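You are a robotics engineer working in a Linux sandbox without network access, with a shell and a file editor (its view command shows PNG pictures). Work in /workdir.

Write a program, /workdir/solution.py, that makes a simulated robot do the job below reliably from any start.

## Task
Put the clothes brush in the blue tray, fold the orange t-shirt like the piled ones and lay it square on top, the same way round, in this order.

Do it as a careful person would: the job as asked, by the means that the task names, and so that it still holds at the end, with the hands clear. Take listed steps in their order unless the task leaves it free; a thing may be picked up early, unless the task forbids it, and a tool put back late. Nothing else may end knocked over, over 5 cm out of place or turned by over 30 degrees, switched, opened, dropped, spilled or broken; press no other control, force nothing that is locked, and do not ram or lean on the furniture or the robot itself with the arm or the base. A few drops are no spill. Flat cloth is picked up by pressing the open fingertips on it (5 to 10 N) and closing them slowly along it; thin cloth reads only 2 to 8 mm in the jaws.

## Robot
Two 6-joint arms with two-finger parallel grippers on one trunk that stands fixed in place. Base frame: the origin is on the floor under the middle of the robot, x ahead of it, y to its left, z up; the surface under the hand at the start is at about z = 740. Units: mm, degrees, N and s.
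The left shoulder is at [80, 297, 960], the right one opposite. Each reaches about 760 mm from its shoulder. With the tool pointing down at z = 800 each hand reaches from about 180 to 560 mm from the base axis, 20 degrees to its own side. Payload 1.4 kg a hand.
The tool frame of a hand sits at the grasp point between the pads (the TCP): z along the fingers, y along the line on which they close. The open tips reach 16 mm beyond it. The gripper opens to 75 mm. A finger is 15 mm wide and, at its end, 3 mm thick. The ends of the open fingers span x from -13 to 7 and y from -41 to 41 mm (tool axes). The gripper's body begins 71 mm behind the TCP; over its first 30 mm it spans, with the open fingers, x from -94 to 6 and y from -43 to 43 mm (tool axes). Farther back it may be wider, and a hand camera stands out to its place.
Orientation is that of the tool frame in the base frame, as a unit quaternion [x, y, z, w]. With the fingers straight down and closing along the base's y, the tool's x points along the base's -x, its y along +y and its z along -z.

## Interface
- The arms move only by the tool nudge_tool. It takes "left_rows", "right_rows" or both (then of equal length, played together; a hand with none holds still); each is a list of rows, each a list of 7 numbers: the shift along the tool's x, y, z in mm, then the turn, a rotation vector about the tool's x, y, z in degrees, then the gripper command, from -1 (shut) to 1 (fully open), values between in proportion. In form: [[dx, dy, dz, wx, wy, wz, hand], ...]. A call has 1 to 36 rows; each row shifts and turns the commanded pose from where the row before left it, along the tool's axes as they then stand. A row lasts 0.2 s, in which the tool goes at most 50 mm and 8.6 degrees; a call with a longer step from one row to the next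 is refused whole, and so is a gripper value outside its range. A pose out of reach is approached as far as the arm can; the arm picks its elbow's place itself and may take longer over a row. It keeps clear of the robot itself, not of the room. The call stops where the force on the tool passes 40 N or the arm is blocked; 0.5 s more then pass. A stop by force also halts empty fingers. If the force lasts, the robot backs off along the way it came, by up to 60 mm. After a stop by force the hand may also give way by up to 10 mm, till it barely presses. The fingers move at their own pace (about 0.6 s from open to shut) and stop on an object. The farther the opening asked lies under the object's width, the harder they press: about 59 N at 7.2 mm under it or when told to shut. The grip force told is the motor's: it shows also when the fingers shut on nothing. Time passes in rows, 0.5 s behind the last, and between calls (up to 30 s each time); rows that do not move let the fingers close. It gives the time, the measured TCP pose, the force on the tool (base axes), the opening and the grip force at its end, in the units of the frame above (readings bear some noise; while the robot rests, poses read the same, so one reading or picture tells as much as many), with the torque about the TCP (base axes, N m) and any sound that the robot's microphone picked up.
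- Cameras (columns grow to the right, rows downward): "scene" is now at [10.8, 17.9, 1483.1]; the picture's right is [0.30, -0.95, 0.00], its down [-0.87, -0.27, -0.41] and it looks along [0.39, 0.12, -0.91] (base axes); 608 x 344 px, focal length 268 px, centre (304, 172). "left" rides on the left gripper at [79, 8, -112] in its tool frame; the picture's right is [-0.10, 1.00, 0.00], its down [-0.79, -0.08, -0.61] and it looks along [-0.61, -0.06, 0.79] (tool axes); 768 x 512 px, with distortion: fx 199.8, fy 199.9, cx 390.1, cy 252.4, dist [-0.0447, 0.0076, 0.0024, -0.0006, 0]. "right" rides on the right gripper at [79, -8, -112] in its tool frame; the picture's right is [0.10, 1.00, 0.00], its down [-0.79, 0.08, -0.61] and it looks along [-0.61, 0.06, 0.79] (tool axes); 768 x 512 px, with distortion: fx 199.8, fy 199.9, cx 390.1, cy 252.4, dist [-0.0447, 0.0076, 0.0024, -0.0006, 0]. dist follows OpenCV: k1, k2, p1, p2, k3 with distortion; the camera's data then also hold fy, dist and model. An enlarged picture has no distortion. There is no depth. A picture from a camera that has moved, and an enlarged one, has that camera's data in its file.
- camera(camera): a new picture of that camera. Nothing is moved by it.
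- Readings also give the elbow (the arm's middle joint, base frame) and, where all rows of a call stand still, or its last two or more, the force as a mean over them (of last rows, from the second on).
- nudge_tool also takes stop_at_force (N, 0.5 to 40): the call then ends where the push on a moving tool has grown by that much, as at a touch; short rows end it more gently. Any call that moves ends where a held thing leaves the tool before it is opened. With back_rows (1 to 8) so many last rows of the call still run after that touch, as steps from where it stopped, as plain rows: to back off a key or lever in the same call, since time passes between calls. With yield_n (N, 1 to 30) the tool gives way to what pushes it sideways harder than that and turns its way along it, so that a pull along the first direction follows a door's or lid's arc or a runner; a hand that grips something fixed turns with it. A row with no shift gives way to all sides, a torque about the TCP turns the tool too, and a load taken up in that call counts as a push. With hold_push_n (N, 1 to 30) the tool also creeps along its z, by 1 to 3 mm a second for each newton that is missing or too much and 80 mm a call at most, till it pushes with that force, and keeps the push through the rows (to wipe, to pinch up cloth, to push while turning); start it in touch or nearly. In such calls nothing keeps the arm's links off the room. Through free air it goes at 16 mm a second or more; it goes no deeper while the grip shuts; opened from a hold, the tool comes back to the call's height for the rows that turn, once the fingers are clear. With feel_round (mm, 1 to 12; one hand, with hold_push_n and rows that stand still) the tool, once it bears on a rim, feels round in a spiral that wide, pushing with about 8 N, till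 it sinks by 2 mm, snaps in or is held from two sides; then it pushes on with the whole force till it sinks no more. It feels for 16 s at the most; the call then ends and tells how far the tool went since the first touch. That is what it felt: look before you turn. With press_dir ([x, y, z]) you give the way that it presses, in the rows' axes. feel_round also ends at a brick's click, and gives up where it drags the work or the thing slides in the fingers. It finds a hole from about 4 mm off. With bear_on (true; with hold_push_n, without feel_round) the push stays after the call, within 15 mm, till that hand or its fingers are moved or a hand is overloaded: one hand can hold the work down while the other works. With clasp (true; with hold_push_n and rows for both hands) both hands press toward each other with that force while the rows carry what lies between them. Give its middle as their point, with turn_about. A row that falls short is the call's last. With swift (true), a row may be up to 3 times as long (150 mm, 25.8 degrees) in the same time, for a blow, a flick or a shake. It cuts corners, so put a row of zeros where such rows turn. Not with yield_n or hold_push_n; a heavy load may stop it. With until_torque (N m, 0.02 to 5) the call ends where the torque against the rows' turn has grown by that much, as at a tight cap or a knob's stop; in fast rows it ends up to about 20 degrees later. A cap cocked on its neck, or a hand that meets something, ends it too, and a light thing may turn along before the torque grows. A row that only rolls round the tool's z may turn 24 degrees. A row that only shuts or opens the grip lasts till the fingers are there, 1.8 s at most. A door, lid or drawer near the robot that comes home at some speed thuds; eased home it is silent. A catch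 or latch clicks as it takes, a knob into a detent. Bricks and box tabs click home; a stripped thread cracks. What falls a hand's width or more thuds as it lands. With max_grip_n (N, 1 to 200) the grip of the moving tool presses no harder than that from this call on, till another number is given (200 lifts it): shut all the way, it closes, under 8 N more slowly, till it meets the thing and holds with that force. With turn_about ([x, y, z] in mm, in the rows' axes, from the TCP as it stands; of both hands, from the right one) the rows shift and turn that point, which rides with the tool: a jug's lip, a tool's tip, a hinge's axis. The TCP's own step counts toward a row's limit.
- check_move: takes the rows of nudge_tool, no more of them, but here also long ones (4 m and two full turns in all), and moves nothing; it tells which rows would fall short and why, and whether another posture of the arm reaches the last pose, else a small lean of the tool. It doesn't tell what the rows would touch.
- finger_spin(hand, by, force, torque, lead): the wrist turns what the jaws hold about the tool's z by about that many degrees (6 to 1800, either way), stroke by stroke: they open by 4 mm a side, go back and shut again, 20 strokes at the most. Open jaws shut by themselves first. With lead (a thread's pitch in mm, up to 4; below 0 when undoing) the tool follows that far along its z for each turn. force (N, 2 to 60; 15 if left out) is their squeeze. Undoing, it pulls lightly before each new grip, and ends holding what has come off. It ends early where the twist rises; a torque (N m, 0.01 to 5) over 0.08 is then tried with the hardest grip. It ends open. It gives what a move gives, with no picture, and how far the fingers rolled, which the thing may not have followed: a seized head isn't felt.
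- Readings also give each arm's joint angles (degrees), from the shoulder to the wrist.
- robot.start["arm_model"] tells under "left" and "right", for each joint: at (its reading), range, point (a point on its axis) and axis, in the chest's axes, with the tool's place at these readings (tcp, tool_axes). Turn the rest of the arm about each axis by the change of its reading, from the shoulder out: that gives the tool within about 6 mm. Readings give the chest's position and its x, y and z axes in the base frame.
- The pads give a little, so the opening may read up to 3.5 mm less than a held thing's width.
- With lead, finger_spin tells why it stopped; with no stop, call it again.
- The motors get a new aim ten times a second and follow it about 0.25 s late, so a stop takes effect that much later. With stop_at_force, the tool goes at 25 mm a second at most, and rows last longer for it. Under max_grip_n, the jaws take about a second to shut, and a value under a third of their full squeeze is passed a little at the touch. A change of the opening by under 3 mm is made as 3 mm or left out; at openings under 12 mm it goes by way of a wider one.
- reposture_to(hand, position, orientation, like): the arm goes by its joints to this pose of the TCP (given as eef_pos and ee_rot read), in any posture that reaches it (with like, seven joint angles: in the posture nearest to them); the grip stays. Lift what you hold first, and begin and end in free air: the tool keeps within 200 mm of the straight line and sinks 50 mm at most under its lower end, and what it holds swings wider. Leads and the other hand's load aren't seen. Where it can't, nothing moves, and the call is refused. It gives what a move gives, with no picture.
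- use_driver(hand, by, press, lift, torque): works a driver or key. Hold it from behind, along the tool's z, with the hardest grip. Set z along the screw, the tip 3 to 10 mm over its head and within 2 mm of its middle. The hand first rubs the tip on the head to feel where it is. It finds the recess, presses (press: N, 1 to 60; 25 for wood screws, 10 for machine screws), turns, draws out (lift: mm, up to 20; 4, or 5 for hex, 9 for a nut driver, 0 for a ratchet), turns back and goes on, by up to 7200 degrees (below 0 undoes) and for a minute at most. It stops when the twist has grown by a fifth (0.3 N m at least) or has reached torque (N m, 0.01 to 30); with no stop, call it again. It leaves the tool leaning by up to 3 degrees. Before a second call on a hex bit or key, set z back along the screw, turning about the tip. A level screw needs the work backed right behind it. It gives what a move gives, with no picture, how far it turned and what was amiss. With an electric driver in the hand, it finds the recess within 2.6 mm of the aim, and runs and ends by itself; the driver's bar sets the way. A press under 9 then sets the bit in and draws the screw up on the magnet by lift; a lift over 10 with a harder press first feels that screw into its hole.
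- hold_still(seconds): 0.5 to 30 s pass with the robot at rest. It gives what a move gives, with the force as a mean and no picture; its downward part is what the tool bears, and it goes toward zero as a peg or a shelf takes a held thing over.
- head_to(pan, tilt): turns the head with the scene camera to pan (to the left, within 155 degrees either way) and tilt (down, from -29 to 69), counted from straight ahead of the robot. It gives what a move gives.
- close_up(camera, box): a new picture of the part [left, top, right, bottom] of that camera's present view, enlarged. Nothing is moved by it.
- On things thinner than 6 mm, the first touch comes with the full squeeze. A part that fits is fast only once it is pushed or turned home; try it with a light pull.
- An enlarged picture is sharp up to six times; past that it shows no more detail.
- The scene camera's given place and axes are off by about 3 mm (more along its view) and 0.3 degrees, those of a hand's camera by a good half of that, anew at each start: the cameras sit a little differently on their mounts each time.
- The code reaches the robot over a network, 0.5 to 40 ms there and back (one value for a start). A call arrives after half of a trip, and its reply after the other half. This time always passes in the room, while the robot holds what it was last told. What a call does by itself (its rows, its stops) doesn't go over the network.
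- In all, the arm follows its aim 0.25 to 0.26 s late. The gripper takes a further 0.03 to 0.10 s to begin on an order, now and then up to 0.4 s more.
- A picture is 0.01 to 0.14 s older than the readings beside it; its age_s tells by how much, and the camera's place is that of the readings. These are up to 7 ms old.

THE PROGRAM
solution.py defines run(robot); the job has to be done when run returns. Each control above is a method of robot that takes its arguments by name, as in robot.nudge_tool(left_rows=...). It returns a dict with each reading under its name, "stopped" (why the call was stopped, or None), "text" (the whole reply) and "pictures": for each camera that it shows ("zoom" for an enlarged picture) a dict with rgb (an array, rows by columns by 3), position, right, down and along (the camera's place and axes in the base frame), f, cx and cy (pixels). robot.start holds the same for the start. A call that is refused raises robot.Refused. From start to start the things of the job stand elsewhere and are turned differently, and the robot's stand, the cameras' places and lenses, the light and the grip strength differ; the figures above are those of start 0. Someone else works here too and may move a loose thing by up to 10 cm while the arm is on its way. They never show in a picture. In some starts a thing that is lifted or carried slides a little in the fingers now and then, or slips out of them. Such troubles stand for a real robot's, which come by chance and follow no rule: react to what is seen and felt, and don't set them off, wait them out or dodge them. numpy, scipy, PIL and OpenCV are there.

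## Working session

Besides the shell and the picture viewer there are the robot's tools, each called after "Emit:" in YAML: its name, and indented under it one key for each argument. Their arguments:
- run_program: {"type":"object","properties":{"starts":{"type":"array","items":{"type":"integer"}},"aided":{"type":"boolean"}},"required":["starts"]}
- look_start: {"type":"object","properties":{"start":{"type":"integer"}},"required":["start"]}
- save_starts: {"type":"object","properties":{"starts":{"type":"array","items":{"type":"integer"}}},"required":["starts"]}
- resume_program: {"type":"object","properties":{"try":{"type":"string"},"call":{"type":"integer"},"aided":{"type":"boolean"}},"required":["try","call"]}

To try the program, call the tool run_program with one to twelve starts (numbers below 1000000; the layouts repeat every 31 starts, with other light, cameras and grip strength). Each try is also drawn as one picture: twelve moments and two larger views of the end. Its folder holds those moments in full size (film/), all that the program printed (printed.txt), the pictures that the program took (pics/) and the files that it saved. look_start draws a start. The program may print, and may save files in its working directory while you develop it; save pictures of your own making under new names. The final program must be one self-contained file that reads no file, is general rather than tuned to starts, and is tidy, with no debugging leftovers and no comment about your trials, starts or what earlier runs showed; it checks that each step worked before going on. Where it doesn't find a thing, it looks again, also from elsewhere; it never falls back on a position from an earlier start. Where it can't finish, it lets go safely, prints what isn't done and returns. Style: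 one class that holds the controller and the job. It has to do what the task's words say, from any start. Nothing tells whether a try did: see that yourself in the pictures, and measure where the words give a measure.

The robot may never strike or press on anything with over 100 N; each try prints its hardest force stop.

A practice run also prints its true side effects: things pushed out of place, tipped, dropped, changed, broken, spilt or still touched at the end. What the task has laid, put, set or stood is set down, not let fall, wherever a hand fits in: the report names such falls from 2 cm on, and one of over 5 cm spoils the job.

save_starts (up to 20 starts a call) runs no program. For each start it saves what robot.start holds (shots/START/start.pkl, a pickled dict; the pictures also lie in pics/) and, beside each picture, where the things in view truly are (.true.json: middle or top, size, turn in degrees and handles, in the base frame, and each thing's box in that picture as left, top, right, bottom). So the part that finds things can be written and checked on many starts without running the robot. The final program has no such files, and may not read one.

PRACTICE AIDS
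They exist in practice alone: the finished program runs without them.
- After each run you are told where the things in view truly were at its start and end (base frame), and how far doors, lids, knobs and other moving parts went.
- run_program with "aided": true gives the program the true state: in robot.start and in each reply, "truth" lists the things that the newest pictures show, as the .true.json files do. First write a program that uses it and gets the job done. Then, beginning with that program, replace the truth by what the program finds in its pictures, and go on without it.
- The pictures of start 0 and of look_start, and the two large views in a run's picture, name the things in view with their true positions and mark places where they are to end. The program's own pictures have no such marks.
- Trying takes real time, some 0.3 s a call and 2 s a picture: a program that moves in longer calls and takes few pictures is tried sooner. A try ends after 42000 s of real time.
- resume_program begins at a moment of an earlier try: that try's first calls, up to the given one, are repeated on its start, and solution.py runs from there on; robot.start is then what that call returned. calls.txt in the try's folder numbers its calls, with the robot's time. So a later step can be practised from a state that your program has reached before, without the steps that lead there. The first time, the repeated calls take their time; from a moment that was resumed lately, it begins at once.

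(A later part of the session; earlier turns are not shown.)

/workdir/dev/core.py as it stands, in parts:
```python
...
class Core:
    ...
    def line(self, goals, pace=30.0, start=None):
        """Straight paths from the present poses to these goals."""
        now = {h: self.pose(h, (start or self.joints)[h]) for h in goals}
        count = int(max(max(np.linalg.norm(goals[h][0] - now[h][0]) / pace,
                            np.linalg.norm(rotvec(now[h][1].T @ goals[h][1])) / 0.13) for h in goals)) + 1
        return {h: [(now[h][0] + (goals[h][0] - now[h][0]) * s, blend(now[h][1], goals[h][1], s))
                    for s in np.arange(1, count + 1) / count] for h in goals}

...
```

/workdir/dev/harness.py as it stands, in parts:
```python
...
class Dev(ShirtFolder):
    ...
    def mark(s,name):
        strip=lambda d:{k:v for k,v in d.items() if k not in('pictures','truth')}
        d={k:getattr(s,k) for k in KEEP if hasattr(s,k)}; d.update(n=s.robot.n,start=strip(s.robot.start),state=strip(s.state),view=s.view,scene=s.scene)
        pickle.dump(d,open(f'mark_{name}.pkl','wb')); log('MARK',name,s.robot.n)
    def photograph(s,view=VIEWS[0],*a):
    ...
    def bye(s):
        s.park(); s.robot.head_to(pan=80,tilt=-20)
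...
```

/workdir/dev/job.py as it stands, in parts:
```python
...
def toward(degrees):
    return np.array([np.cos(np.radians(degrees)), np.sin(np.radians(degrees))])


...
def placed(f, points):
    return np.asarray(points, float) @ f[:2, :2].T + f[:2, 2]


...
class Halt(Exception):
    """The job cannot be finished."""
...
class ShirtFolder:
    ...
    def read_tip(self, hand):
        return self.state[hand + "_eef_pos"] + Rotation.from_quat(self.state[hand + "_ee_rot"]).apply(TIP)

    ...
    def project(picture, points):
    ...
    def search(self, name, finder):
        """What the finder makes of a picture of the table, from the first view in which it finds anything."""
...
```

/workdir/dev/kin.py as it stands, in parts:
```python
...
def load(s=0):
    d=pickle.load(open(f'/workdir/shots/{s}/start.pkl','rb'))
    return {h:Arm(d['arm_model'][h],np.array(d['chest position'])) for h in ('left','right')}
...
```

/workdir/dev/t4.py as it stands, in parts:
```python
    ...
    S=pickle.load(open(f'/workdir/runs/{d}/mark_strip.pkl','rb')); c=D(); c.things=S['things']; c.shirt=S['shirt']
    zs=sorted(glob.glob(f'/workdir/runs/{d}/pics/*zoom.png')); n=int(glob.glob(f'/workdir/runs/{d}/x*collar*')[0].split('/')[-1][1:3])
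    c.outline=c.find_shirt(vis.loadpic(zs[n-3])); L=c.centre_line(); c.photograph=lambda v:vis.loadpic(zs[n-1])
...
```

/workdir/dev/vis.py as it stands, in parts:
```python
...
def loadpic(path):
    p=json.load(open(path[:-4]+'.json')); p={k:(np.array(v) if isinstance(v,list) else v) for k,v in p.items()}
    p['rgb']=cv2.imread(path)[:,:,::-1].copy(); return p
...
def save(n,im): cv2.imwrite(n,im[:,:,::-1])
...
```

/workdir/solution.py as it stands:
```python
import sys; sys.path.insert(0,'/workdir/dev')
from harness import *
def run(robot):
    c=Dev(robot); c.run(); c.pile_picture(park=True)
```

View /workdir/dev/t.png

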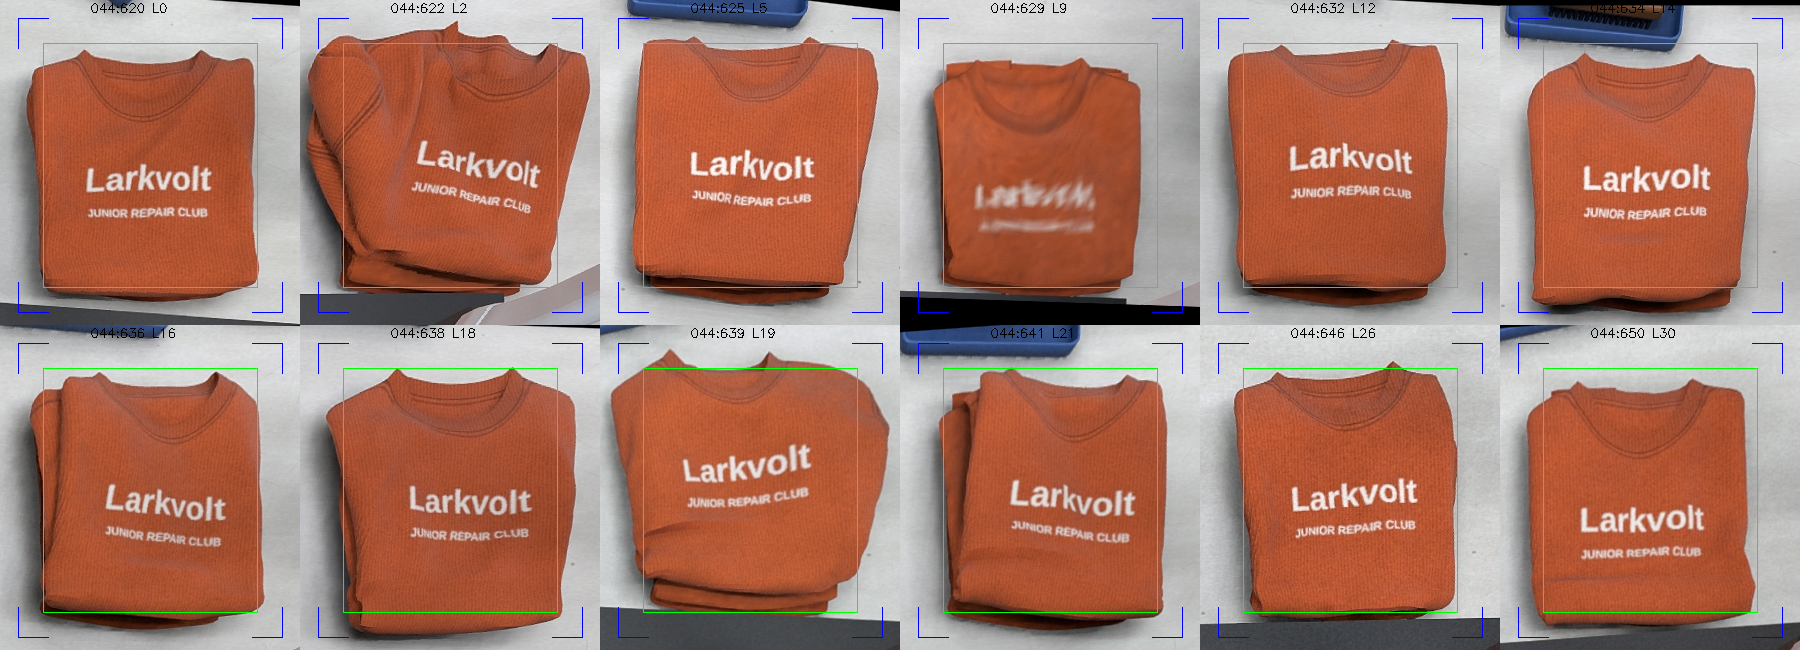

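```bash
cd /workdir/runs; cat 044_start629/log.txt | cut -c1-200 | grep -v '^[0-9]* \[.*park' | head -40; ls 044_start629 044_start629/pics; for s in 622 639 625 638 636 641; do echo == $s; grep -A30 'MARK turned' 044_start$s/log.txt | grep -E 'sight|gather|lay_on_pile|pinch' | sed 's/z\[[^]]*\]//g; s/  */ /g' | cut -c1-150; done
```

```text
things {'brush': ([418.0, -199.0], -17.1, [128.0, 38.0]), 'tray': ([618.0, -273.0], 75.1, [185.0, 106.0]), 'pile': ([305.0, -399.0], 2.2, [242.0, 211.0])}
5 [7.9/5] move_brush  | r [ 423 -199  836] z[ 0.01  0.01 -1.  ] F[0 0 2] w75.0
7 [10.1/8] move_brush  | r [ 423 -199  772] z[ 0.01  0.01 -1.  ] F[ 0  0 14] w75.0
8 [11.8/9] move_brush  | r [ 419 -197  751] z[ 0.01  0.01 -1.  ] F[-1  0  2] w0.0
SETBACK move_brush the brush is not in the jaws
9 [14.4/11] release  | r [ 413 -198  842] z[-0.02  0.   -1.  ] F[ 2  0 -2] w59.4
things None
things None
things {'brush': ([354.0, -200.0], -51.5, [134.0, 21.0]), 'tray': ([616.0, -273.0], 75.1, [186.0, 106.0]), 'pile': ([315.0, -401.0], 4.6, [223.0, 213.0])}
18 [23.5/18] move_brush  | r [ 356 -200  838] z[ 0.01  0.01 -1.  ] F[1 0 1] w75.0
20 [25.7/19] move_brush  | r [ 355 -200  750] z[ 0.    0.01 -1.  ] F[ 0 -1  1] w75.0
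21 [27.1/21] move_brush  | r [ 355 -200  750] z[ 0.    0.01 -1.  ] F[ 0 -1  2] w33.6
22 [28.8/24] move_brush  | r [ 352 -201  824] z[-0.02  0.   -1.  ] F[-1 -1 -2] w33.6
23 [30.9/28] move_brush  | r [ 621 -266  832] z[ 0.15 -0.   -0.99] F[-10   1  -2] w33.6
25 [33.0/32] move_brush  | r [ 621 -269  757] z[ 0.11 -0.   -0.99] F[-5  0  3] w33.6
26 [35.3/34] release  | r [ 617 -271  842] z[ 0.14 -0.   -0.99] F[ 4 -1 -1] w53.5
things None
things None
things None
things None
044_start629:
c02_move_brush.png
c06_move_brush.png
c07_move_brush.png
calls.txt
film
film.png
log.txt
pics
printed.txt
solution.py
x01_stow_brush.png
x03_stow_brush.png
x04_stow_brush.png
x05_stow_brush.png
x08_stow_brush.png
x09_stow_brush.png
x10_stow_brush.png
x11_stow_brush.png
x12_pile.png

044_start629/pics:
000_left.json
000_left.png
000_right.json
000_right.png
000_scene.json
000_scene.png
003_scene.json
003_scene.png
004_zoom.json
004_zoom.png
006_zoom.json
006_zoom.png
013_zoom.json
013_zoom.png
015_scene.json
015_scene.png
016_zoom.json
016_zoom.png
018_scene.json
018_scene.png
019_zoom.json
019_zoom.png
021_zoom.json
021_zoom.png
028_zoom.json
028_zoom.png
034_scene.json
034_scene.png
035_zoom.json
035_zoom.png
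037_scene.json
037_scene.png
038_zoom.json
038_zoom.png
040_scene.json
040_scene.png
041_zoom.json
041_zoom.png
043_scene.json
043_scene.png
044_zoom.json
044_zoom.png
045_zoom.json
045_zoom.png
== 622
81 [190.6/1264] pinch | l [518 94 754] F[0 0 7] w47.0 | r [496 -24 750] F[-1 -1 6] w46.8
sight left [514. 95.] [-4. 8.]
sight right [493. -24.] [-6. -0.]
85 [193.2/1312] pinch | l [512 99 753] F[-1 0 10] w46.8 | r [488 -26 748] F[1 0 8] w46.8
86 [200.7/1474] gather | l [508 98 753] F[-1 1 10] w1.6 | r [482 -24 748] F[-3 -1 9] w8.4
87 [207.1/1558] lay_on_pile | l [ 441 -351 1033] F[-7 10 -2] w1.6 | r [ 441 -479 1036] F[-3 4 -3] w7.8
88 [211.1/1616] lay_on_pile | l [ 225 -351 814] F[-3 9 1] w1.6 | r [ 221 -485 809] F[ 1 -1 2] w7.6
89 [213.5/1652] lay_on_pile | l [ 192 -334 796] F[ 1 -3 1] w34.4 | r [ 192 -505 797] F[-2 2 2] w34.8
== 639
93 [239.9/1605] pinch | l [469 140 754] F[2 1 9] w46.5 | r [465 2 753] F[-1 -1 4] w47.0
sight left [464. 138.] [-6. 9.]
sight right [462. 3.] [-15. 5.]
97 [242.6/1649] pinch | l [459 145 752] F[-3 0 11] w46.5 | r [451 7 751] F[-1 -1 9] w46.9
98 [255.0/1820] gather | l [453 145 751] F[-1 0 10] w6.8 | r [444 11 747] F[0 0 7] w2.2
99 [260.0/1873] lay_on_pile | l [ 439 -193 1033] F[ 6 -7 3] w6.3 | r [ 434 -326 1028] F[-4 3 -4] w2.2
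100 [264.0/1918] lay_on_pile | l [ 227 -215 825] F[ 0 -1 3] w6.4 | r [ 222 -338 809] F[1 1 2] w2.2
101 [266.4/1941] lay_on_pile | l [ 187 -184 788] F[-3 4 1] w35.4 | r [ 187 -366 794] F[-2 2 1] w35.2
== 625
80 [198.7/1297] pinch | l [493 151 754] F[0 2 7] w47.0 | r [493 23 753] F[ 0 -1 5] w47.0
sight left [488. 148.] [-9. 9.]
sight right [490. 24.] [-11. 4.]
84 [201.3/1344] pinch | l [482 155 752] F[0 1 9] w47.0 | r [483 27 750] F[-2 -3 10] w47.0
85 [208.8/1487] gather | l [474 153 752] F[-1 2 11] w8.3 | r [475 30 750] F[ 0 -1 10] w7.4
86 [213.8/1560] lay_on_pile | l [ 545 -144 1040] F[-5 4 -2] w7.4 | r [ 555 -275 1033] F[-6 2 -3] w4.1
87 [217.8/1626] lay_on_pile | l [ 333 -180 815] F[ 1 -1 2] w7.4 | r [ 344 -305 810] F[1 0 3] w4.1
88 [220.2/1672] lay_on_pile | l [ 304 -175 807] F[ 5 -5 2] w34.7 | r [ 303 -330 792] F[ 3 -1 -1] w35.1
== 638
81 [205.6/1305] pinch | l [498 87 752] F[-2 1 7] w46.9 | r [473 -38 752] F[-1 -2 5] w46.9
sight left [494. 86.] [ 0. 17.]
sight right [469. -38.] [-7. 9.]
85 [208.1/1348] pinch | l [494 99 751] F[ 1 -1 9] w46.9 | r [465 -30 750] F[-1 -1 8] w46.9
86 [215.3/1477] gather | l [489 97 751] F[0 0 9] w8.8 | r [461 -27 750] F[ 0 0 10] w5.9
87 [221.0/1558] lay_on_pile | l [ 489 -333 1036] F[-8 10 -1] w5.2 | r [ 491 -462 1045] F[-6 5 -4] w5.9
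88 [225.0/1624] lay_on_pile | l [ 268 -346 816] F[0 1 2] w5.2 | r [ 267 -482 811] F[0 0 0] w5.6
89 [227.4/1663] lay_on_pile | l [ 236 -338 798] F[0 2 1] w35.3 | r [ 227 -504 796] F[0 1 1] w34.6
== 636
90 [224.9/1387] pinch | l [498 117 750] F[-2 0 5] w46.8 | r [483 -20 753] F[-1 -2 6] w46.8
sight left [495. 117.] [-5. 13.]
sight right [480. -21.] [ 0. -2.]
94 [227.5/1440] pinch | l [489 126 748] F[ 0 -1 8] w46.8 | r [481 -21 751] F[-2 -1 9] w47.0
95 [234.9/1575] gather stopped in row 6 (right hand): the held thing left the tool; the commanded pose is now the measured one | l [481 121 752] F[1 1
96 [236.9/1614] gather | l [482 125 748] F[ 1 -1 11] w6.7 | r [479 -18 750] F[ 0 0 10] w6.7
97 [243.2/1710] lay_on_pile | l [ 491 -338 1017] F[-2 3 0] w6.3 | r [ 496 -481 1040] F[ 5 -2 3] w6.3
98 [247.3/1767] lay_on_pile | l [ 282 -346 813] F[-1 6 1] w6.1 | r [ 286 -497 821] F[2 0 1] w6.3
99 [249.6/1794] lay_on_pile | l [ 237 -317 773] F[ 2 -7 -1] w35.1 | r [ 246 -522 797] F[0 0 1] w35.3
== 641
97 [238.1/1716] pinch | l [521 93 756] F[1 0 8] w46.9 | r [481 -36 751] F[ 0 -1 5] w46.9
sight left [515. 92.] [-5. 2.]
sight right [476. -36.] [-6. -3.]
101 [240.6/1753] pinch | l [514 94 754] F[-1 2 12] w46.9 | r [471 -38 748] F[ 0 -2 8] w46.9
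102 [243.9/1798] gather | l [504 95 754] F[ 3 1 12] w6.0 | r [467 -36 747] F[-1 -1 8] w6.2
103 [249.1/1861] lay_on_pile | l [ 501 -285 1034] F[-7 9 -3] w5.5 | r [ 492 -421 1035] F[-6 5 -4] w5.8
104 [253.2/1937] lay_on_pile | l [ 290 -278 811] F[ 5 -10 0] w5.3 | r [ 282 -413 810] F[0 0 1] w5.8
105 [255.6/1967] lay_on_pile | l [ 258 -259 802] F[ 4 -6 1] w35.4 | r [ 239 -426 793] F[ 3 -1 0] w34.7
```

```bash
cd /workdir/runs/044_start629; python - <<'EOF'
import cv2,numpy as np
ims=[]
for n in ('004','006','013','021','028','035'):
    im=cv2.imread(f'pics/{n}_zoom.png'); h,w=im.shape[:2]; 
    c=im[int(h*0.15):int(h*0.85),int(w*0.5):int(w*0.85)]; c=cv2.resize(c,(420,420)); cv2.putText(c,n,(5,20),0,.7,(0,0,255),2); ims.append(c)
cv2.imwrite('/workdir/dev/t.png',np.vstack([np.hstack(ims[:3]),np.hstack(ims[3:])]))
EOF
cat calls.txt | head -14 | cut -c1-160
```

```text
1 3.6 s nudge_tool
2 4.7 s head_to
3 4.8 s camera
4 4.8 s close_up
5 7.9 s nudge_tool
6 7.9 s close_up
7 10.1 s nudge_tool
8 11.8 s nudge_tool
9 14.4 s nudge_tool
10 17.1 s nudge_tool
11 17.2 s close_up
12 18.7 s head_to
13 18.7 s camera
14 18.7 s close_up
```

View /workdir/dev/t.png

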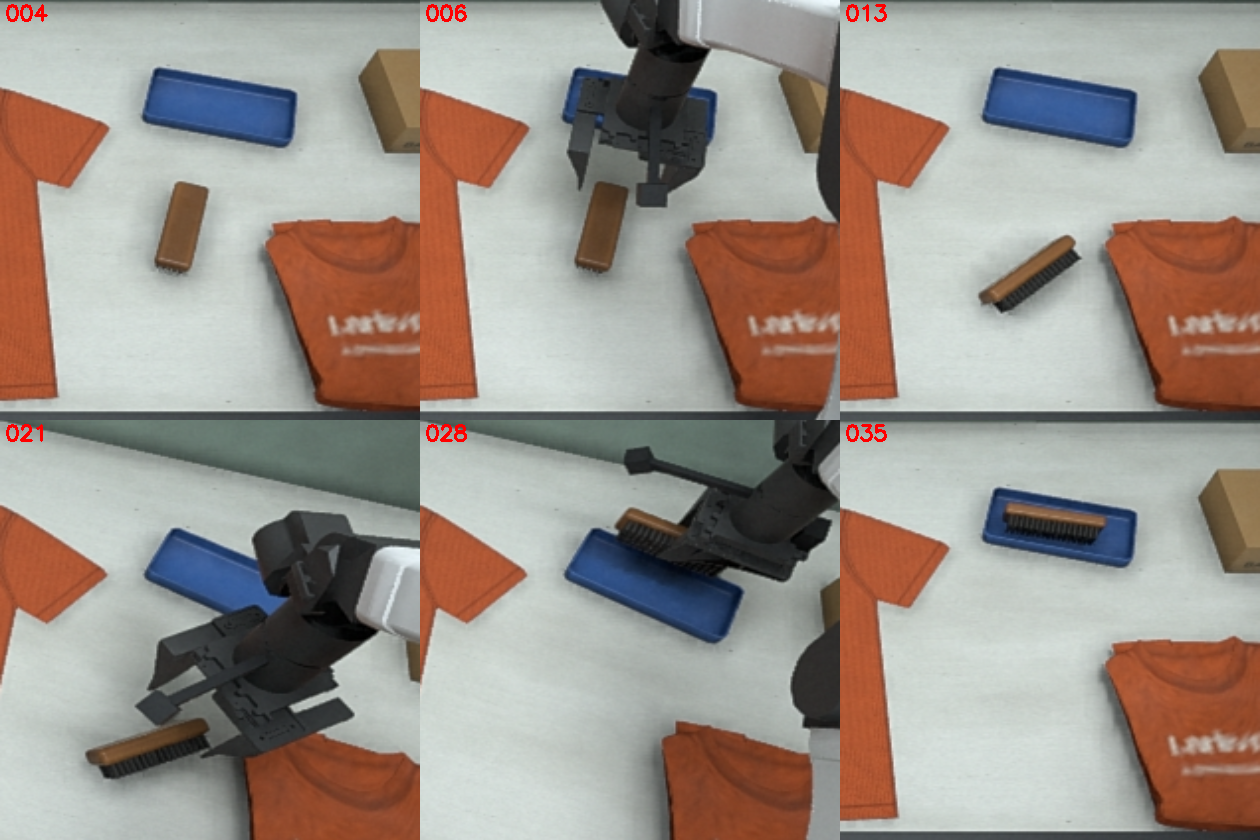

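```bash
cd /workdir/dev; python - <<'EOF'
import vis,cv2,numpy as np,glob,re
from job import *
ims=[]
for d in sorted(glob.glob('/workdir/runs/044*')):
    L=open(d+'/log.txt').read()
    m=re.search(r"'brush': \(\[([-\d.]+), ([-\d.]+)\], ([-\d.]+)",L); bx,by,a=map(float,m.groups())
    t=np.array(re.search(r'move_brush  \| r \[([^\]]*)\]',L)[1].split(),float)
    p=vis.loadpic(d+'/pics/006_zoom.png'); im=p['rgb'].copy()
    n=np.r_[toward(a+90),0]
    px=vis.project(p,np.array([t+39*n,t-39*n,t]))
    for q in px: cv2.circle(im,(int(q[0]),int(q[1])),2,(255,0,0),-1)
    x,y=px[2].astype(int); c=cv2.resize(im[y-70:y+70,x-70:x+70],None,fx=2,fy=2,interpolation=cv2.INTER_CUBIC); cv2.putText(c,d[-3:],(5,20),0,.7,(0,0,255),2); ims.append(c)
vis.save('t.png',np.vstack([np.hstack(ims[:6]),np.hstack(ims[6:])]))
EOF
cd ../runs; for s in 636 646; do grep -E 'things|move_brush|release' 044_start$s/log.txt | head -24 | sed 's/z\[[^]]*\]//g; s/  */ /g' | cut -c1-170; done
```

```text
things {'brush': ([454.0, -222.0], -3.4, [129.0, 40.0]), 'tray': ([605.0, -375.0], 85.8, [188.0, 105.0]), 'pile': ([359.0, -430.0], 1.3, [244.0, 211.0])}
5 [7.8/5] move_brush | r [ 454 -222 835] F[-4 -1 -1] w75.0
7 [10.1/7] move_brush | r [ 458 -220 752] F[-1 0 1] w75.0
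8 [11.7/8] move_brush | r [ 458 -220 752] F[-2 0 2] w39.3
9 [13.4/10] move_brush stopped in row 6 (right hand): the held thing left the tool; the commanded pose is now the measured one | r [ 452 -221 821] F[-2 0 -3] w0.0
SETBACK move_brush stopped in row 6 (right hand): the held thing left the tool; the commanded pose is now the measured one
10 [15.6/11] release | r [ 452 -222 919] F[-3 -1 -2] w60.1
things {'brush': ([447.0, -225.0], 1.7, [127.0, 41.0]), 'tray': ([604.0, -375.0], 86.0, [188.0, 105.0]), 'pile': ([359.0, -430.0], 1.3, [244.0, 211.0])}
14 [21.9/15] move_brush | r [ 446 -224 837] F[-2 -1 2] w75.0
16 [24.1/16] move_brush | r [ 450 -223 752] F[0 0 1] w75.0
17 [25.6/17] move_brush | r [ 450 -224 750] F[-2 0 3] w39.3
18 [27.4/19] move_brush | r [ 443 -225 821] F[-3 0 -2] w39.3
19 [31.2/23] move_brush | r [ 610 -375 833] F[-12 1 -2] w39.3
21 [33.3/26] move_brush | r [ 611 -375 757] F[0 0 3] w39.3
22 [35.6/27] release | r [ 603 -373 838] F[0 0 0] w54.4
things {'brush': ([613.0, -375.0], -88.4, [126.0, 47.0]), 'tray': ([604.0, -374.0], 85.8, [187.0, 104.0]), 'pile': ([359.0, -430.0], 1.4, [244.0, 210.0])}
32 [58.8/174] release | l [266 67 839] F[ 3 -2 -2] w25.2
41 [76.9/309] release | l [550 32 829] F[ 1 0 -2] w25.0
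54 [117.4/506] release | l [257 159 842] F[ 0 0 -2] w25.2
63 [142.3/701] release | l [569 220 838] F[ 3 0 -1] w24.8
80 [187.9/1089] release | l [564 163 854] F[ 4 -1 -2] w25.2 | r [566 -31 849] F[ 4 4 -1] w24.6
100 [251.8/1813] release | l [ 231 -284 864] F[ 3 -10 1] w35.1 | r [ 246 -542 888] F[ 2 -3 -1] w35.3
things {'brush': ([340.0, -72.0], -19.5, [126.0, 39.0]), 'tray': ([644.0, -152.0], 72.9, [186.0, 108.0]), 'pile': ([309.0, -272.0], 0.0, [244.0, 210.0])}
5 [8.7/6] move_brush | r [342 -70 835] F[-2 -2 0] w74.9
7 [10.9/7] move_brush | r [340 -70 750] F[0 0 1] w74.9
8 [12.4/9] move_brush | r [340 -71 749] F[ 0 -1 3] w39.5
9 [14.1/10] move_brush | r [335 -74 822] F[ 0 -2 -3] w30.8
10 [14.6/11] move_brush stopped in row 1 (right hand): the held thing left the tool; the commanded pose is now the measured one | r [337 -75 823] F[-2 -2 -2] w0.0
SETBACK move_brush stopped in row 1 (right hand): the held thing left the tool; the commanded pose is now the measured one
11 [16.7/12] release | r [336 -76 919] F[-1 -1 -2] w60.0
things {'brush': ([380.0, -67.0], -1.1, [132.0, 27.0]), 'tray': ([644.0, -152.0], 72.9, [186.0, 108.0]), 'pile': ([309.0, -272.0], 0.0, [244.0, 210.0])}
15 [25.0/16] move_brush | r [383 -66 836] F[4 1 1] w74.9
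17 [27.2/18] move_brush | r [383 -65 752] F[0 0 0] w74.9
18 [28.7/20] move_brush | r [382 -66 749] F[ 0 -1 1] w33.4
19 [30.4/23] move_brush | r [377 -70 820] F[ 0 0 -3] w33.4
20 [34.0/30] move_brush | r [ 648 -150 824] F[-4 -1 -1] w33.4
22 [36.0/35] move_brush | r [ 656 -147 761] F[-6 -2 2] w33.4
23 [38.4/37] release | r [ 634 -153 831] F[-1 1 -3] w53.6
things {'brush': ([659.0, -143.0], 80.7, [123.0, 24.0]), 'tray': ([641.0, -151.0], 73.0, [185.0, 108.0]), 'pile': ([310.0, -272.0], 0.0, [243.0, 210.0])}
33 [58.7/175] release | l [228 243 846] F[ 1 0 -2] w25.1
42 [79.5/356] release | l [543 176 833] F[1 1 0] w24.7
51 [101.5/515] release | l [220 232 846] F[-1 -1 -2] w24.7
60 [125.1/692] release | l [536 321 829] F[ 0 0 -2] w25.1
77 [167.9/1015] release | l [583 175 850] F[ 1 0 -1] w25.1 | r [553 -7 849] F[ 5 2 -1] w24.7
96 [228.1/1772] release | l [ 210 -143 865] F[ 0 -2 -2] w35.0 | r [ 209 -368 890] F[ 0 1 -2] w35.0Traceback (most recent call last):
  File "<stdin>", line 8, in <module>
  File "/workdir/dev/vis.py", line 3, in loadpic
    p=json.load(open(path[:-4]+'.json')); p={k:(np.array(v) if isinstance(v,list) else v) for k,v in p.items()}
                ~~~~^^^^^^^^^^^^^^^^^^^
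FileNotFoundError: [Errno 2] No such file or directory: '/workdir/runs/044_start634/pics/006_zoom.json'
```

View /workdir/dev/t.png

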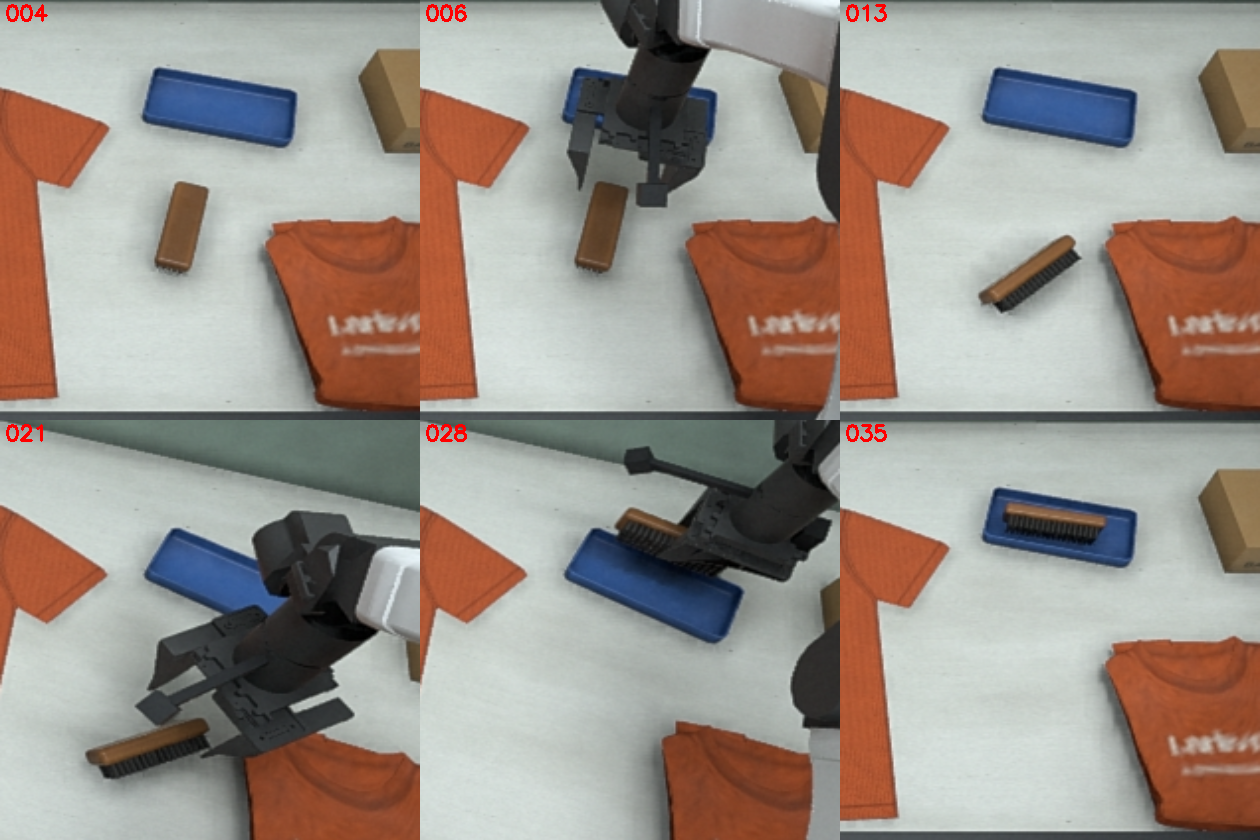

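```bash
cd /workdir/dev; python - <<'EOF'
import vis,cv2,numpy as np,glob,re,os
from job import *
ims=[]
for d in sorted(glob.glob('/workdir/runs/044*')):
    if not os.path.exists(d+'/pics/006_zoom.json'): continue
    L=open(d+'/log.txt').read()
    m=re.search(r"'brush': \(\[([-\d.]+), ([-\d.]+)\], ([-\d.]+)",L); bx,by,a=map(float,m.groups())
    t=np.array(re.search(r'move_brush  \| r \[([^\]]*)\]',L)[1].split(),float)
    p=vis.loadpic(d+'/pics/006_zoom.png'); im=p['rgb'].copy()
    n=np.r_[toward(a+90),0]
    px=vis.project(p,np.array([t+39*n,t-39*n,t]))
    for q in px: cv2.circle(im,(int(q[0]),int(q[1])),1,(255,0,0),-1)
    x,y=px[2].astype(int); c=cv2.resize(im[y-50:y+50,x-50:x+50],None,fx=2.4,fy=2.4,interpolation=cv2.INTER_CUBIC); cv2.putText(c,d[-3:],(5,20),0,.7,(0,0,255),2); ims.append(c)
ims+=[ims[0]*0]*(12-len(ims))
vis.save('t.png',np.vstack([np.hstack(ims[:6]),np.hstack(ims[6:])]))
EOF
grep -E 'things|move_brush|release' ../runs/044_start634/log.txt | head -14 | sed 's/z\[[^]]*\]//g; s/  */ /g' | cut -c1-170
```

```text
things {'brush': ([350.0, 24.0], 30.2, [124.0, 39.0]), 'tray': ([618.0, -173.0], 84.4, [185.0, 106.0]), 'pile': ([403.0, -223.0], 0.5, [246.0, 208.0])}
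5 [9.9/6] move_brush | r [352 27 838] F[1 2 3] w75.0
7 [12.1/7] move_brush | r [351 29 753] F[0 0 2] w75.0
8 [13.6/8] move_brush | r [350 27 751] F[-2 -2 1] w39.2
9 [15.3/10] move_brush | r [346 22 818] F[-3 -2 -3] w39.2
10 [20.2/14] move_brush | r [ 623 -171 831] F[-12 -2 -2] w39.2
12 [22.3/17] move_brush | r [ 627 -170 759] F[-8 -1 3] w39.2
13 [25.4/19] release | r [ 613 -172 836] F[ 2 1 -1] w54.2
things {'brush': ([613.0, -181.0], 82.7, [122.0, 47.0]), 'tray': ([618.0, -173.0], 84.3, [185.0, 106.0]), 'pile': ([403.0, -223.0], 0.7, [246.0, 208.0])}
23 [41.4/121] release | l [301 270 840] F[-2 2 0] w24.8
36 [74.2/361] release | l [598 217 834] F[-3 1 -1] w25.0
45 [90.7/466] release | l [606 225 834] F[ 2 0 -2] w25.0
54 [112.8/610] release | l [294 263 840] F[-1 -2 -2] w24.8
71 [154.1/910] release | l [600 347 835] F[ 8 3 -1] w24.5
```

View /workdir/dev/t.png

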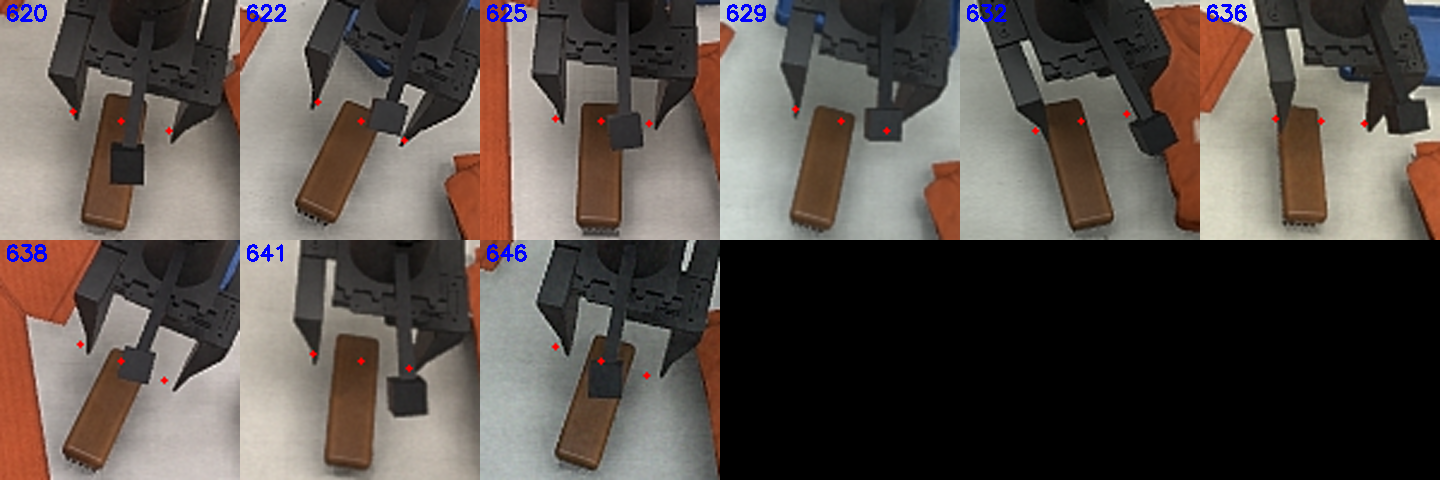

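```bash
cd /workdir/dev; cat > pk.py <<'EOF'
# pk.py RUN [starts] : strip, package before the turn (not available) and before pick-up, per try
import vis,glob,sys,re,os,pickle
from job import *
ims=[]
for d in sorted(glob.glob(f'/workdir/runs/{sys.argv[1]}*')):
    if len(sys.argv)>2 and d[-3:] not in sys.argv[2:]: continue
    if not os.path.exists(d+'/mark_turned.pkl'): continue
    col=[]
    for name,U0,U1 in (('strip',500,-20),('turned',150,-150)):
        m=pickle.load(open(f'{d}/mark_{name}.pkl','rb')); F=m['shirt']
        calls=[l.split()[-1] for l in open(d+'/calls.txt')][:m['n']]
        k=sum(c=='close_up' for c in calls); p=vis.loadpic(sorted(glob.glob(f'{d}/pics/*zoom.png'))[k-1])
        V,U=np.meshgrid(np.arange(140,-140,-1.),np.arange(U0,U1,-1.))
        px=vis.project(p,np.concatenate([placed(F,np.stack([U,V],-1)),U[...,None]*0+750],-1)).astype(np.float32)-.5
        im=cv2.remap(p['rgb'],px[...,0],px[...,1],cv2.INTER_CUBIC); w=np.percentile(im.reshape(-1,3),93,axis=0); im=np.clip(im*(235/w),0,255).astype(np.uint8)
        for v in(-107,107): cv2.line(im,(140+v,0),(140+v,999),(0,255,0))
        col.append(im)
    im=np.vstack(col); cv2.putText(im,d[-3:],(5,14),0,.5,(0,0,0),1); ims.append(im)
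vis.save('t.png',np.hstack(ims))
EOF
python pk.py 044 636 641 638 622 639 620
```

```text
(no output)
```

View /workdir/dev/t.png

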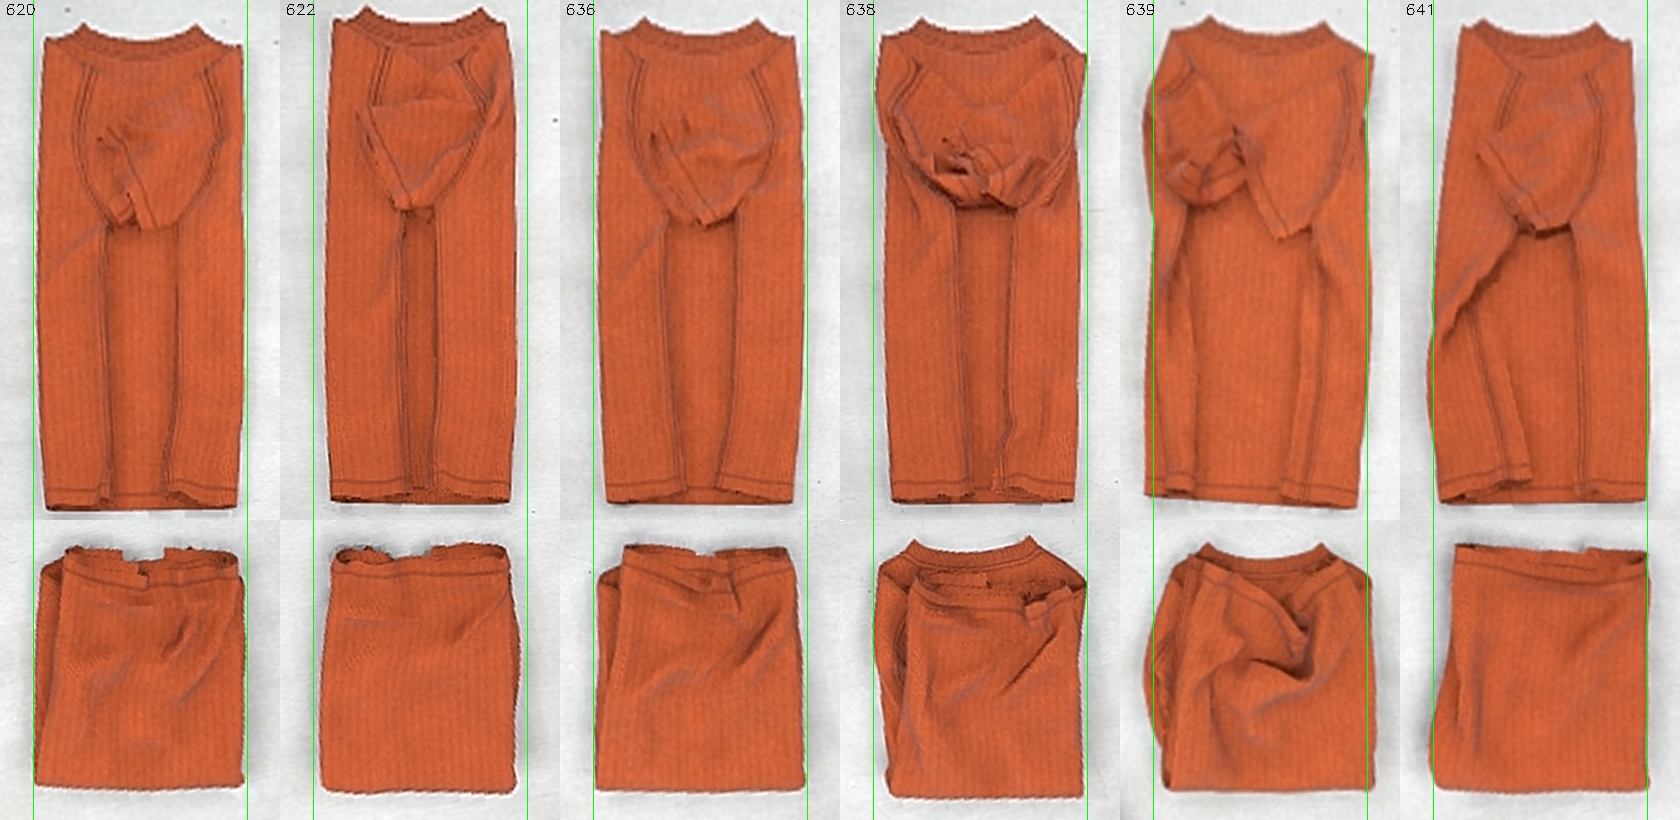

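```bash
cd /workdir/runs; for s in 620 622 636 638 639 641; do echo == $s; sed '/MARK strip/q' 044_start$s/log.txt | sed -n '/MARK flat/,$p' | grep -E '^(shirt|flat|sight)|flip|gather' | sed -E 's/z\[[^]]*\]//g; s/F\[[^]]*\]//; s/^[0-9]+ \[[^]]*\] //; s/\. / /g; s/\.\]/]/g; s/, /,/g; s/  */ /g; s/\[ /[/g' | tr '\n' ';' | sed 's/;sight left/\n/g; s/gather | l/g/g; s/flip | l/f/g' | cut -c1-250; echo; done
```

```text
== 620
flat [195 226] 2.4
 [212 391] [-2 9];g [211 398 742] w4.5;f [216 276 760] w4.3;shirt [189 234] 1.8 L [92,94,96,104,172,238,206,156,106] R [180,180,180,180,180,237,274,209,140]
 [505 476] [-2 9];g [501 484 743] w1.9;f [557 216 762] w0.0;shirt [187 233] 2.0 L [93,95,97,104,171,231,207,157,107] R [179,179,179,179,180,237,273,211,141]
 [506 465] [-0 9];g [505 472 743] w2.9;f [555 215 760] w2.8;shirt [185 232] 2.4 L [94,95,97,98,98,98,94,96,95] R [179,179,179,180,181,237,272,213,141]
 [216 66] [-4 -10];g [210 61 743] w2.5;f [206 183 757] w2.2;shirt [182 223] 3.6 L [91,96,97,98,99,99,97,94,92] R [93,97,99,108,176,239,213,160,107]
 [524 7] [4 -5];g [529 4 748] w1.8;f [557 272 765] w1.6;shirt [179 224] 3.0 L [89,95,97,99,100,100,97,93,90] R [94,97,100,100,101,101,104,103,103];shirt [248 77] 0.2 L [95,99,101,102,102,102,100,97,95] R [96,98,101,101,102,99,101,100,98];

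== 622
flat [194 90] 2.3
 [211 254] [-1 -7];g [212 243 746] w2.8;f [214 122 760] w2.4;shirt [185 97] 2.0 L [82,86,90,91,154,232,202,161,123] R [188,187,186,185,185,239,276,226,160]
 [499 331] [-2 -10];g [497 323 743] w0.4
 [498 328] [0 -12];g [499 315 742] w1.6;f [560 52 764] w1.2;shirt [181 94] 2.8 L [83,87,90,91,91,90,90,88,85] R [186,186,186,186,186,240,274,231,163]
 [214 -79] [-3 2];g [212 -75 750] w2.2;f [202 61 759] w2.2;shirt [174 96] 1.7 L [82,86,90,91,91,91,91,88,83] R [93,96,98,97,165,235,211,164,122]
 [507 -126] [-4 8];g [507 -119 742] w2.6;f [547 149 761] w2.4;shirt [171 97] 1.4 L [40,86,89,92,92,92,90,88,85] R [94,96,97,95,94,92,94,91,90];shirt [230 70] -0.1 L [89,92,94,94,94,92,91,89,87] R [88,92,95,94,94,93,93,91,87];

== 636
flat [236 64] 2.6
 [253 226] [-8 3];g [248 225 742] w4.2;f [252 108 760] w4.2;shirt [226 76] 1.8 L [87,89,92,99,166,236,202,156,105] R [183,183,183,182,180,238,273,207,133]
 [541 313] [-2 1];g [539 310 741] w3.1;f [593 50 767] w2.9;shirt [224 75] 2.4 L [87,90,93,95,97,97,94,97,98] R [182,182,183,182,182,239,273,208,131];shirt [229 165] -0.0 L [89,92,93,95,95,98,96,99,101] R [182,183,183,183,183,240,274,206,130]
 [253 -6] [-4 -2];g [250 -10 743] w4.4;f [247 120 758] w4.2;shirt [217 161] -0.0 L [88,91,93,96,97,99,97,97,98] R [94,96,98,107,175,236,216,161,108]
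 [549 -76] [-1 -4];g [556 -82 748] w4.0;f [589 184 764] w3.8;shirt [216 161] -0.5 L [87,91,93,98,98,100,96,96,95] R [95,98,101,102,103,102,100,97,95];shirt [250 71] 0.7 L [94,97,99,100,101,101,98,98,98] R [91,96,100,101,102,99,99,96,92];

== 638
flat [239 50] 3.2
 [253 218] [-1 9];g [256 224 745] w4.5;f [259 96 761] w4.2;shirt [228 60] 2.7 L [83,86,89,91,159,234,197,153,109] R [179,180,179,179,179,237,274,210,141]
 [535 296] [1 8];g [533 304 742] w1.8;f [601 45 765] w1.4;shirt [227 59] 3.0 L [83,86,90,92,90,90,93,101,99] R [179,179,180,180,180,237,273,212,140];shirt [231 172] 1.3 L [86,88,90,92,91,90,97,103,99] R [180,180,180,182,181,238,274,210,138]
 [259 4] [3 10];g [263 13 746] w2.1;f [258 141 757] w2.1;shirt [226 165] 2.1 L [85,87,90,92,92,91,96,102,99] R [89,91,94,97,167,232,208,160,112]
 [562 -53] [6 11];g [570 -43 743] w1.4;f [605 220 764] w1.4;shirt [225 165] 2.0 L [85,87,90,93,93,91,95,102,98] R [88,91,95,98,100,97,93,104,100];shirt [249 81] -0.9 L [88,91,93,95,94,93,97,103,98] R [93,95,95,96,98,96,92,100,93];

== 639
flat [200 228] 2.6
 [216 391] [-4 10];g [216 401 736] w0.1
 [219 389] [5 11];g [227 402 736] w0.3
 [221 388] [-4 5];g [222 394 735] w3.9;f [224 272 757] w3.7;shirt [194 236] 2.1 L [87,92,99,118,178,238,215,160,107] R [181,181,181,181,181,238,273,209,139]
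 [514 485] [-0 19];g [514 501 743] w2.2;f [562 232 760] w2.0;shirt [189 232] 3.6 L [90,93,94,94,93,101,117,108,99] R [179,179,181,181,183,239,273,214,141]
 [223 66] [-2 -24];g [222 45 740] w0.0
 [226 67] [2 -9];g [228 57 740] w2.3;f [222 181 758] w2.3;shirt [187 232] 3.4 L [89,92,94,94,95,103,115,108,95] R [109,108,115,118,177,241,211,161,111]
 [524 16] [1 -24];g [529 -6 753] w4.8;f [561 260 762] w4.3;shirt [184 234] 2.9 L [87,91,93,94,94,104,114,108,94] R [109,108,115,115,112,109,110,112,109];shirt [247 87] -1.2 L [115,115,114,111,107,108,116,108,93] R [96,100,105,108,107,105,102,107,97];

== 641
flat [245 179] 2.6
 [262 345] [-3 -1];g [263 343 741] w0.0
 [264 343] [2 9];g [269 350 740] w2.1;f [272 224 758] w2.1;shirt [238 201] 0.0 L [94,103,106,113,122,231,211,165,117] R [181,180,180,180,180,237,274,211,141]
 [566 432] [6 9];g [575 437 745] w0.0
 [565 429] [-2 7];g [563 433 744] w0.0
 [564 426] [-1 9];g [565 433 744] w2.8;f [604 163 763] w2.5;shirt [237 200] 0.6 L [95,102,107,97,94,90,84,78,80] R [180,181,180,181,181,237,271,210,130]
 [262 32] [-11 -10];g [255 24 744] w2.3;f [250 148 758] w2.1;shirt [226 198] 0.2 L [96,102,105,96,95,91,85,78,77] R [108,109,110,111,169,231,212,160,112]
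 [556 -32] [-8 -2];g [552 -36 748] w0.2
 [555 -29] [-11 -7];g [548 -39 748] w0.7
 [553 -27] [-13 -6];g [543 -38 747] w2.5;f [585 228 764] w2.5;shirt [226 201] -0.7 L [94,100,107,100,96,92,83,73,68] R [107,110,110,110,105,99,99,101,98];shirt [253 73] -0.1 L [101,107,112,104,102,97,90,83,81] R [104,107,107,105,100,94,92,89,88];
```

```bash
cd /workdir/dev; cat > exp1.py <<'EOF'
import sys; sys.path.insert(0,'/workdir/dev')
from harness import *
class E(Dev):
    def mapped(s,p,z=745):
        V,U=np.meshgrid(np.arange(290,-290,-2.),np.arange(510,-40,-2.))
        px=s.project(p,np.concatenate([placed(s.shirt,np.stack([U,V],-1)),U[...,None]*0+z],-1)).astype(np.float32)-.5
        im=cv2.remap(p['rgb'],px[...,0],px[...,1],cv2.INTER_LINEAR)
        for v in(-107,107): cv2.line(im,(145+v//2,0),(145+v//2,999),(0,255,0))
        return im
    def release(s,hands,gap=25.):
        if traceback.extract_stack()[-2].name=='flip':
            p=ShirtFolder.photograph(s,s.view); q=s.robot.camera(camera='left')['pictures']['left']
            s.pair=[s.mapped(p),s.mapped(q)]; s.held=(p,q,s.shirt.copy(),s.outline.copy(),s.read_tip('left'))
        Dev.release(s,hands,gap)
    def follow_shirt(s,motion=np.eye(3)):
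        F=s.shirt.copy(); Dev.follow_shirt(s,motion)
        if getattr(s,'pair',None):
            G,s.shirt=s.shirt,F; im=s.mapped(s.last); s.shirt=G
            vis.save(f'f{s.k:02d}.png',np.vstack(s.pair+[im])); s.pair=None
            pickle.dump((*s.held,s.shirt,s.outline),open(f'f{s.k:02d}.pkl','wb'))
    def fold_in_half(s): s.mark('strip'); raise Halt('dev')
def run(robot):
    c=E(robot); c.run(); c.bye()
EOF
cp exp1.py ../solution.py
```

```text
(no output)
```

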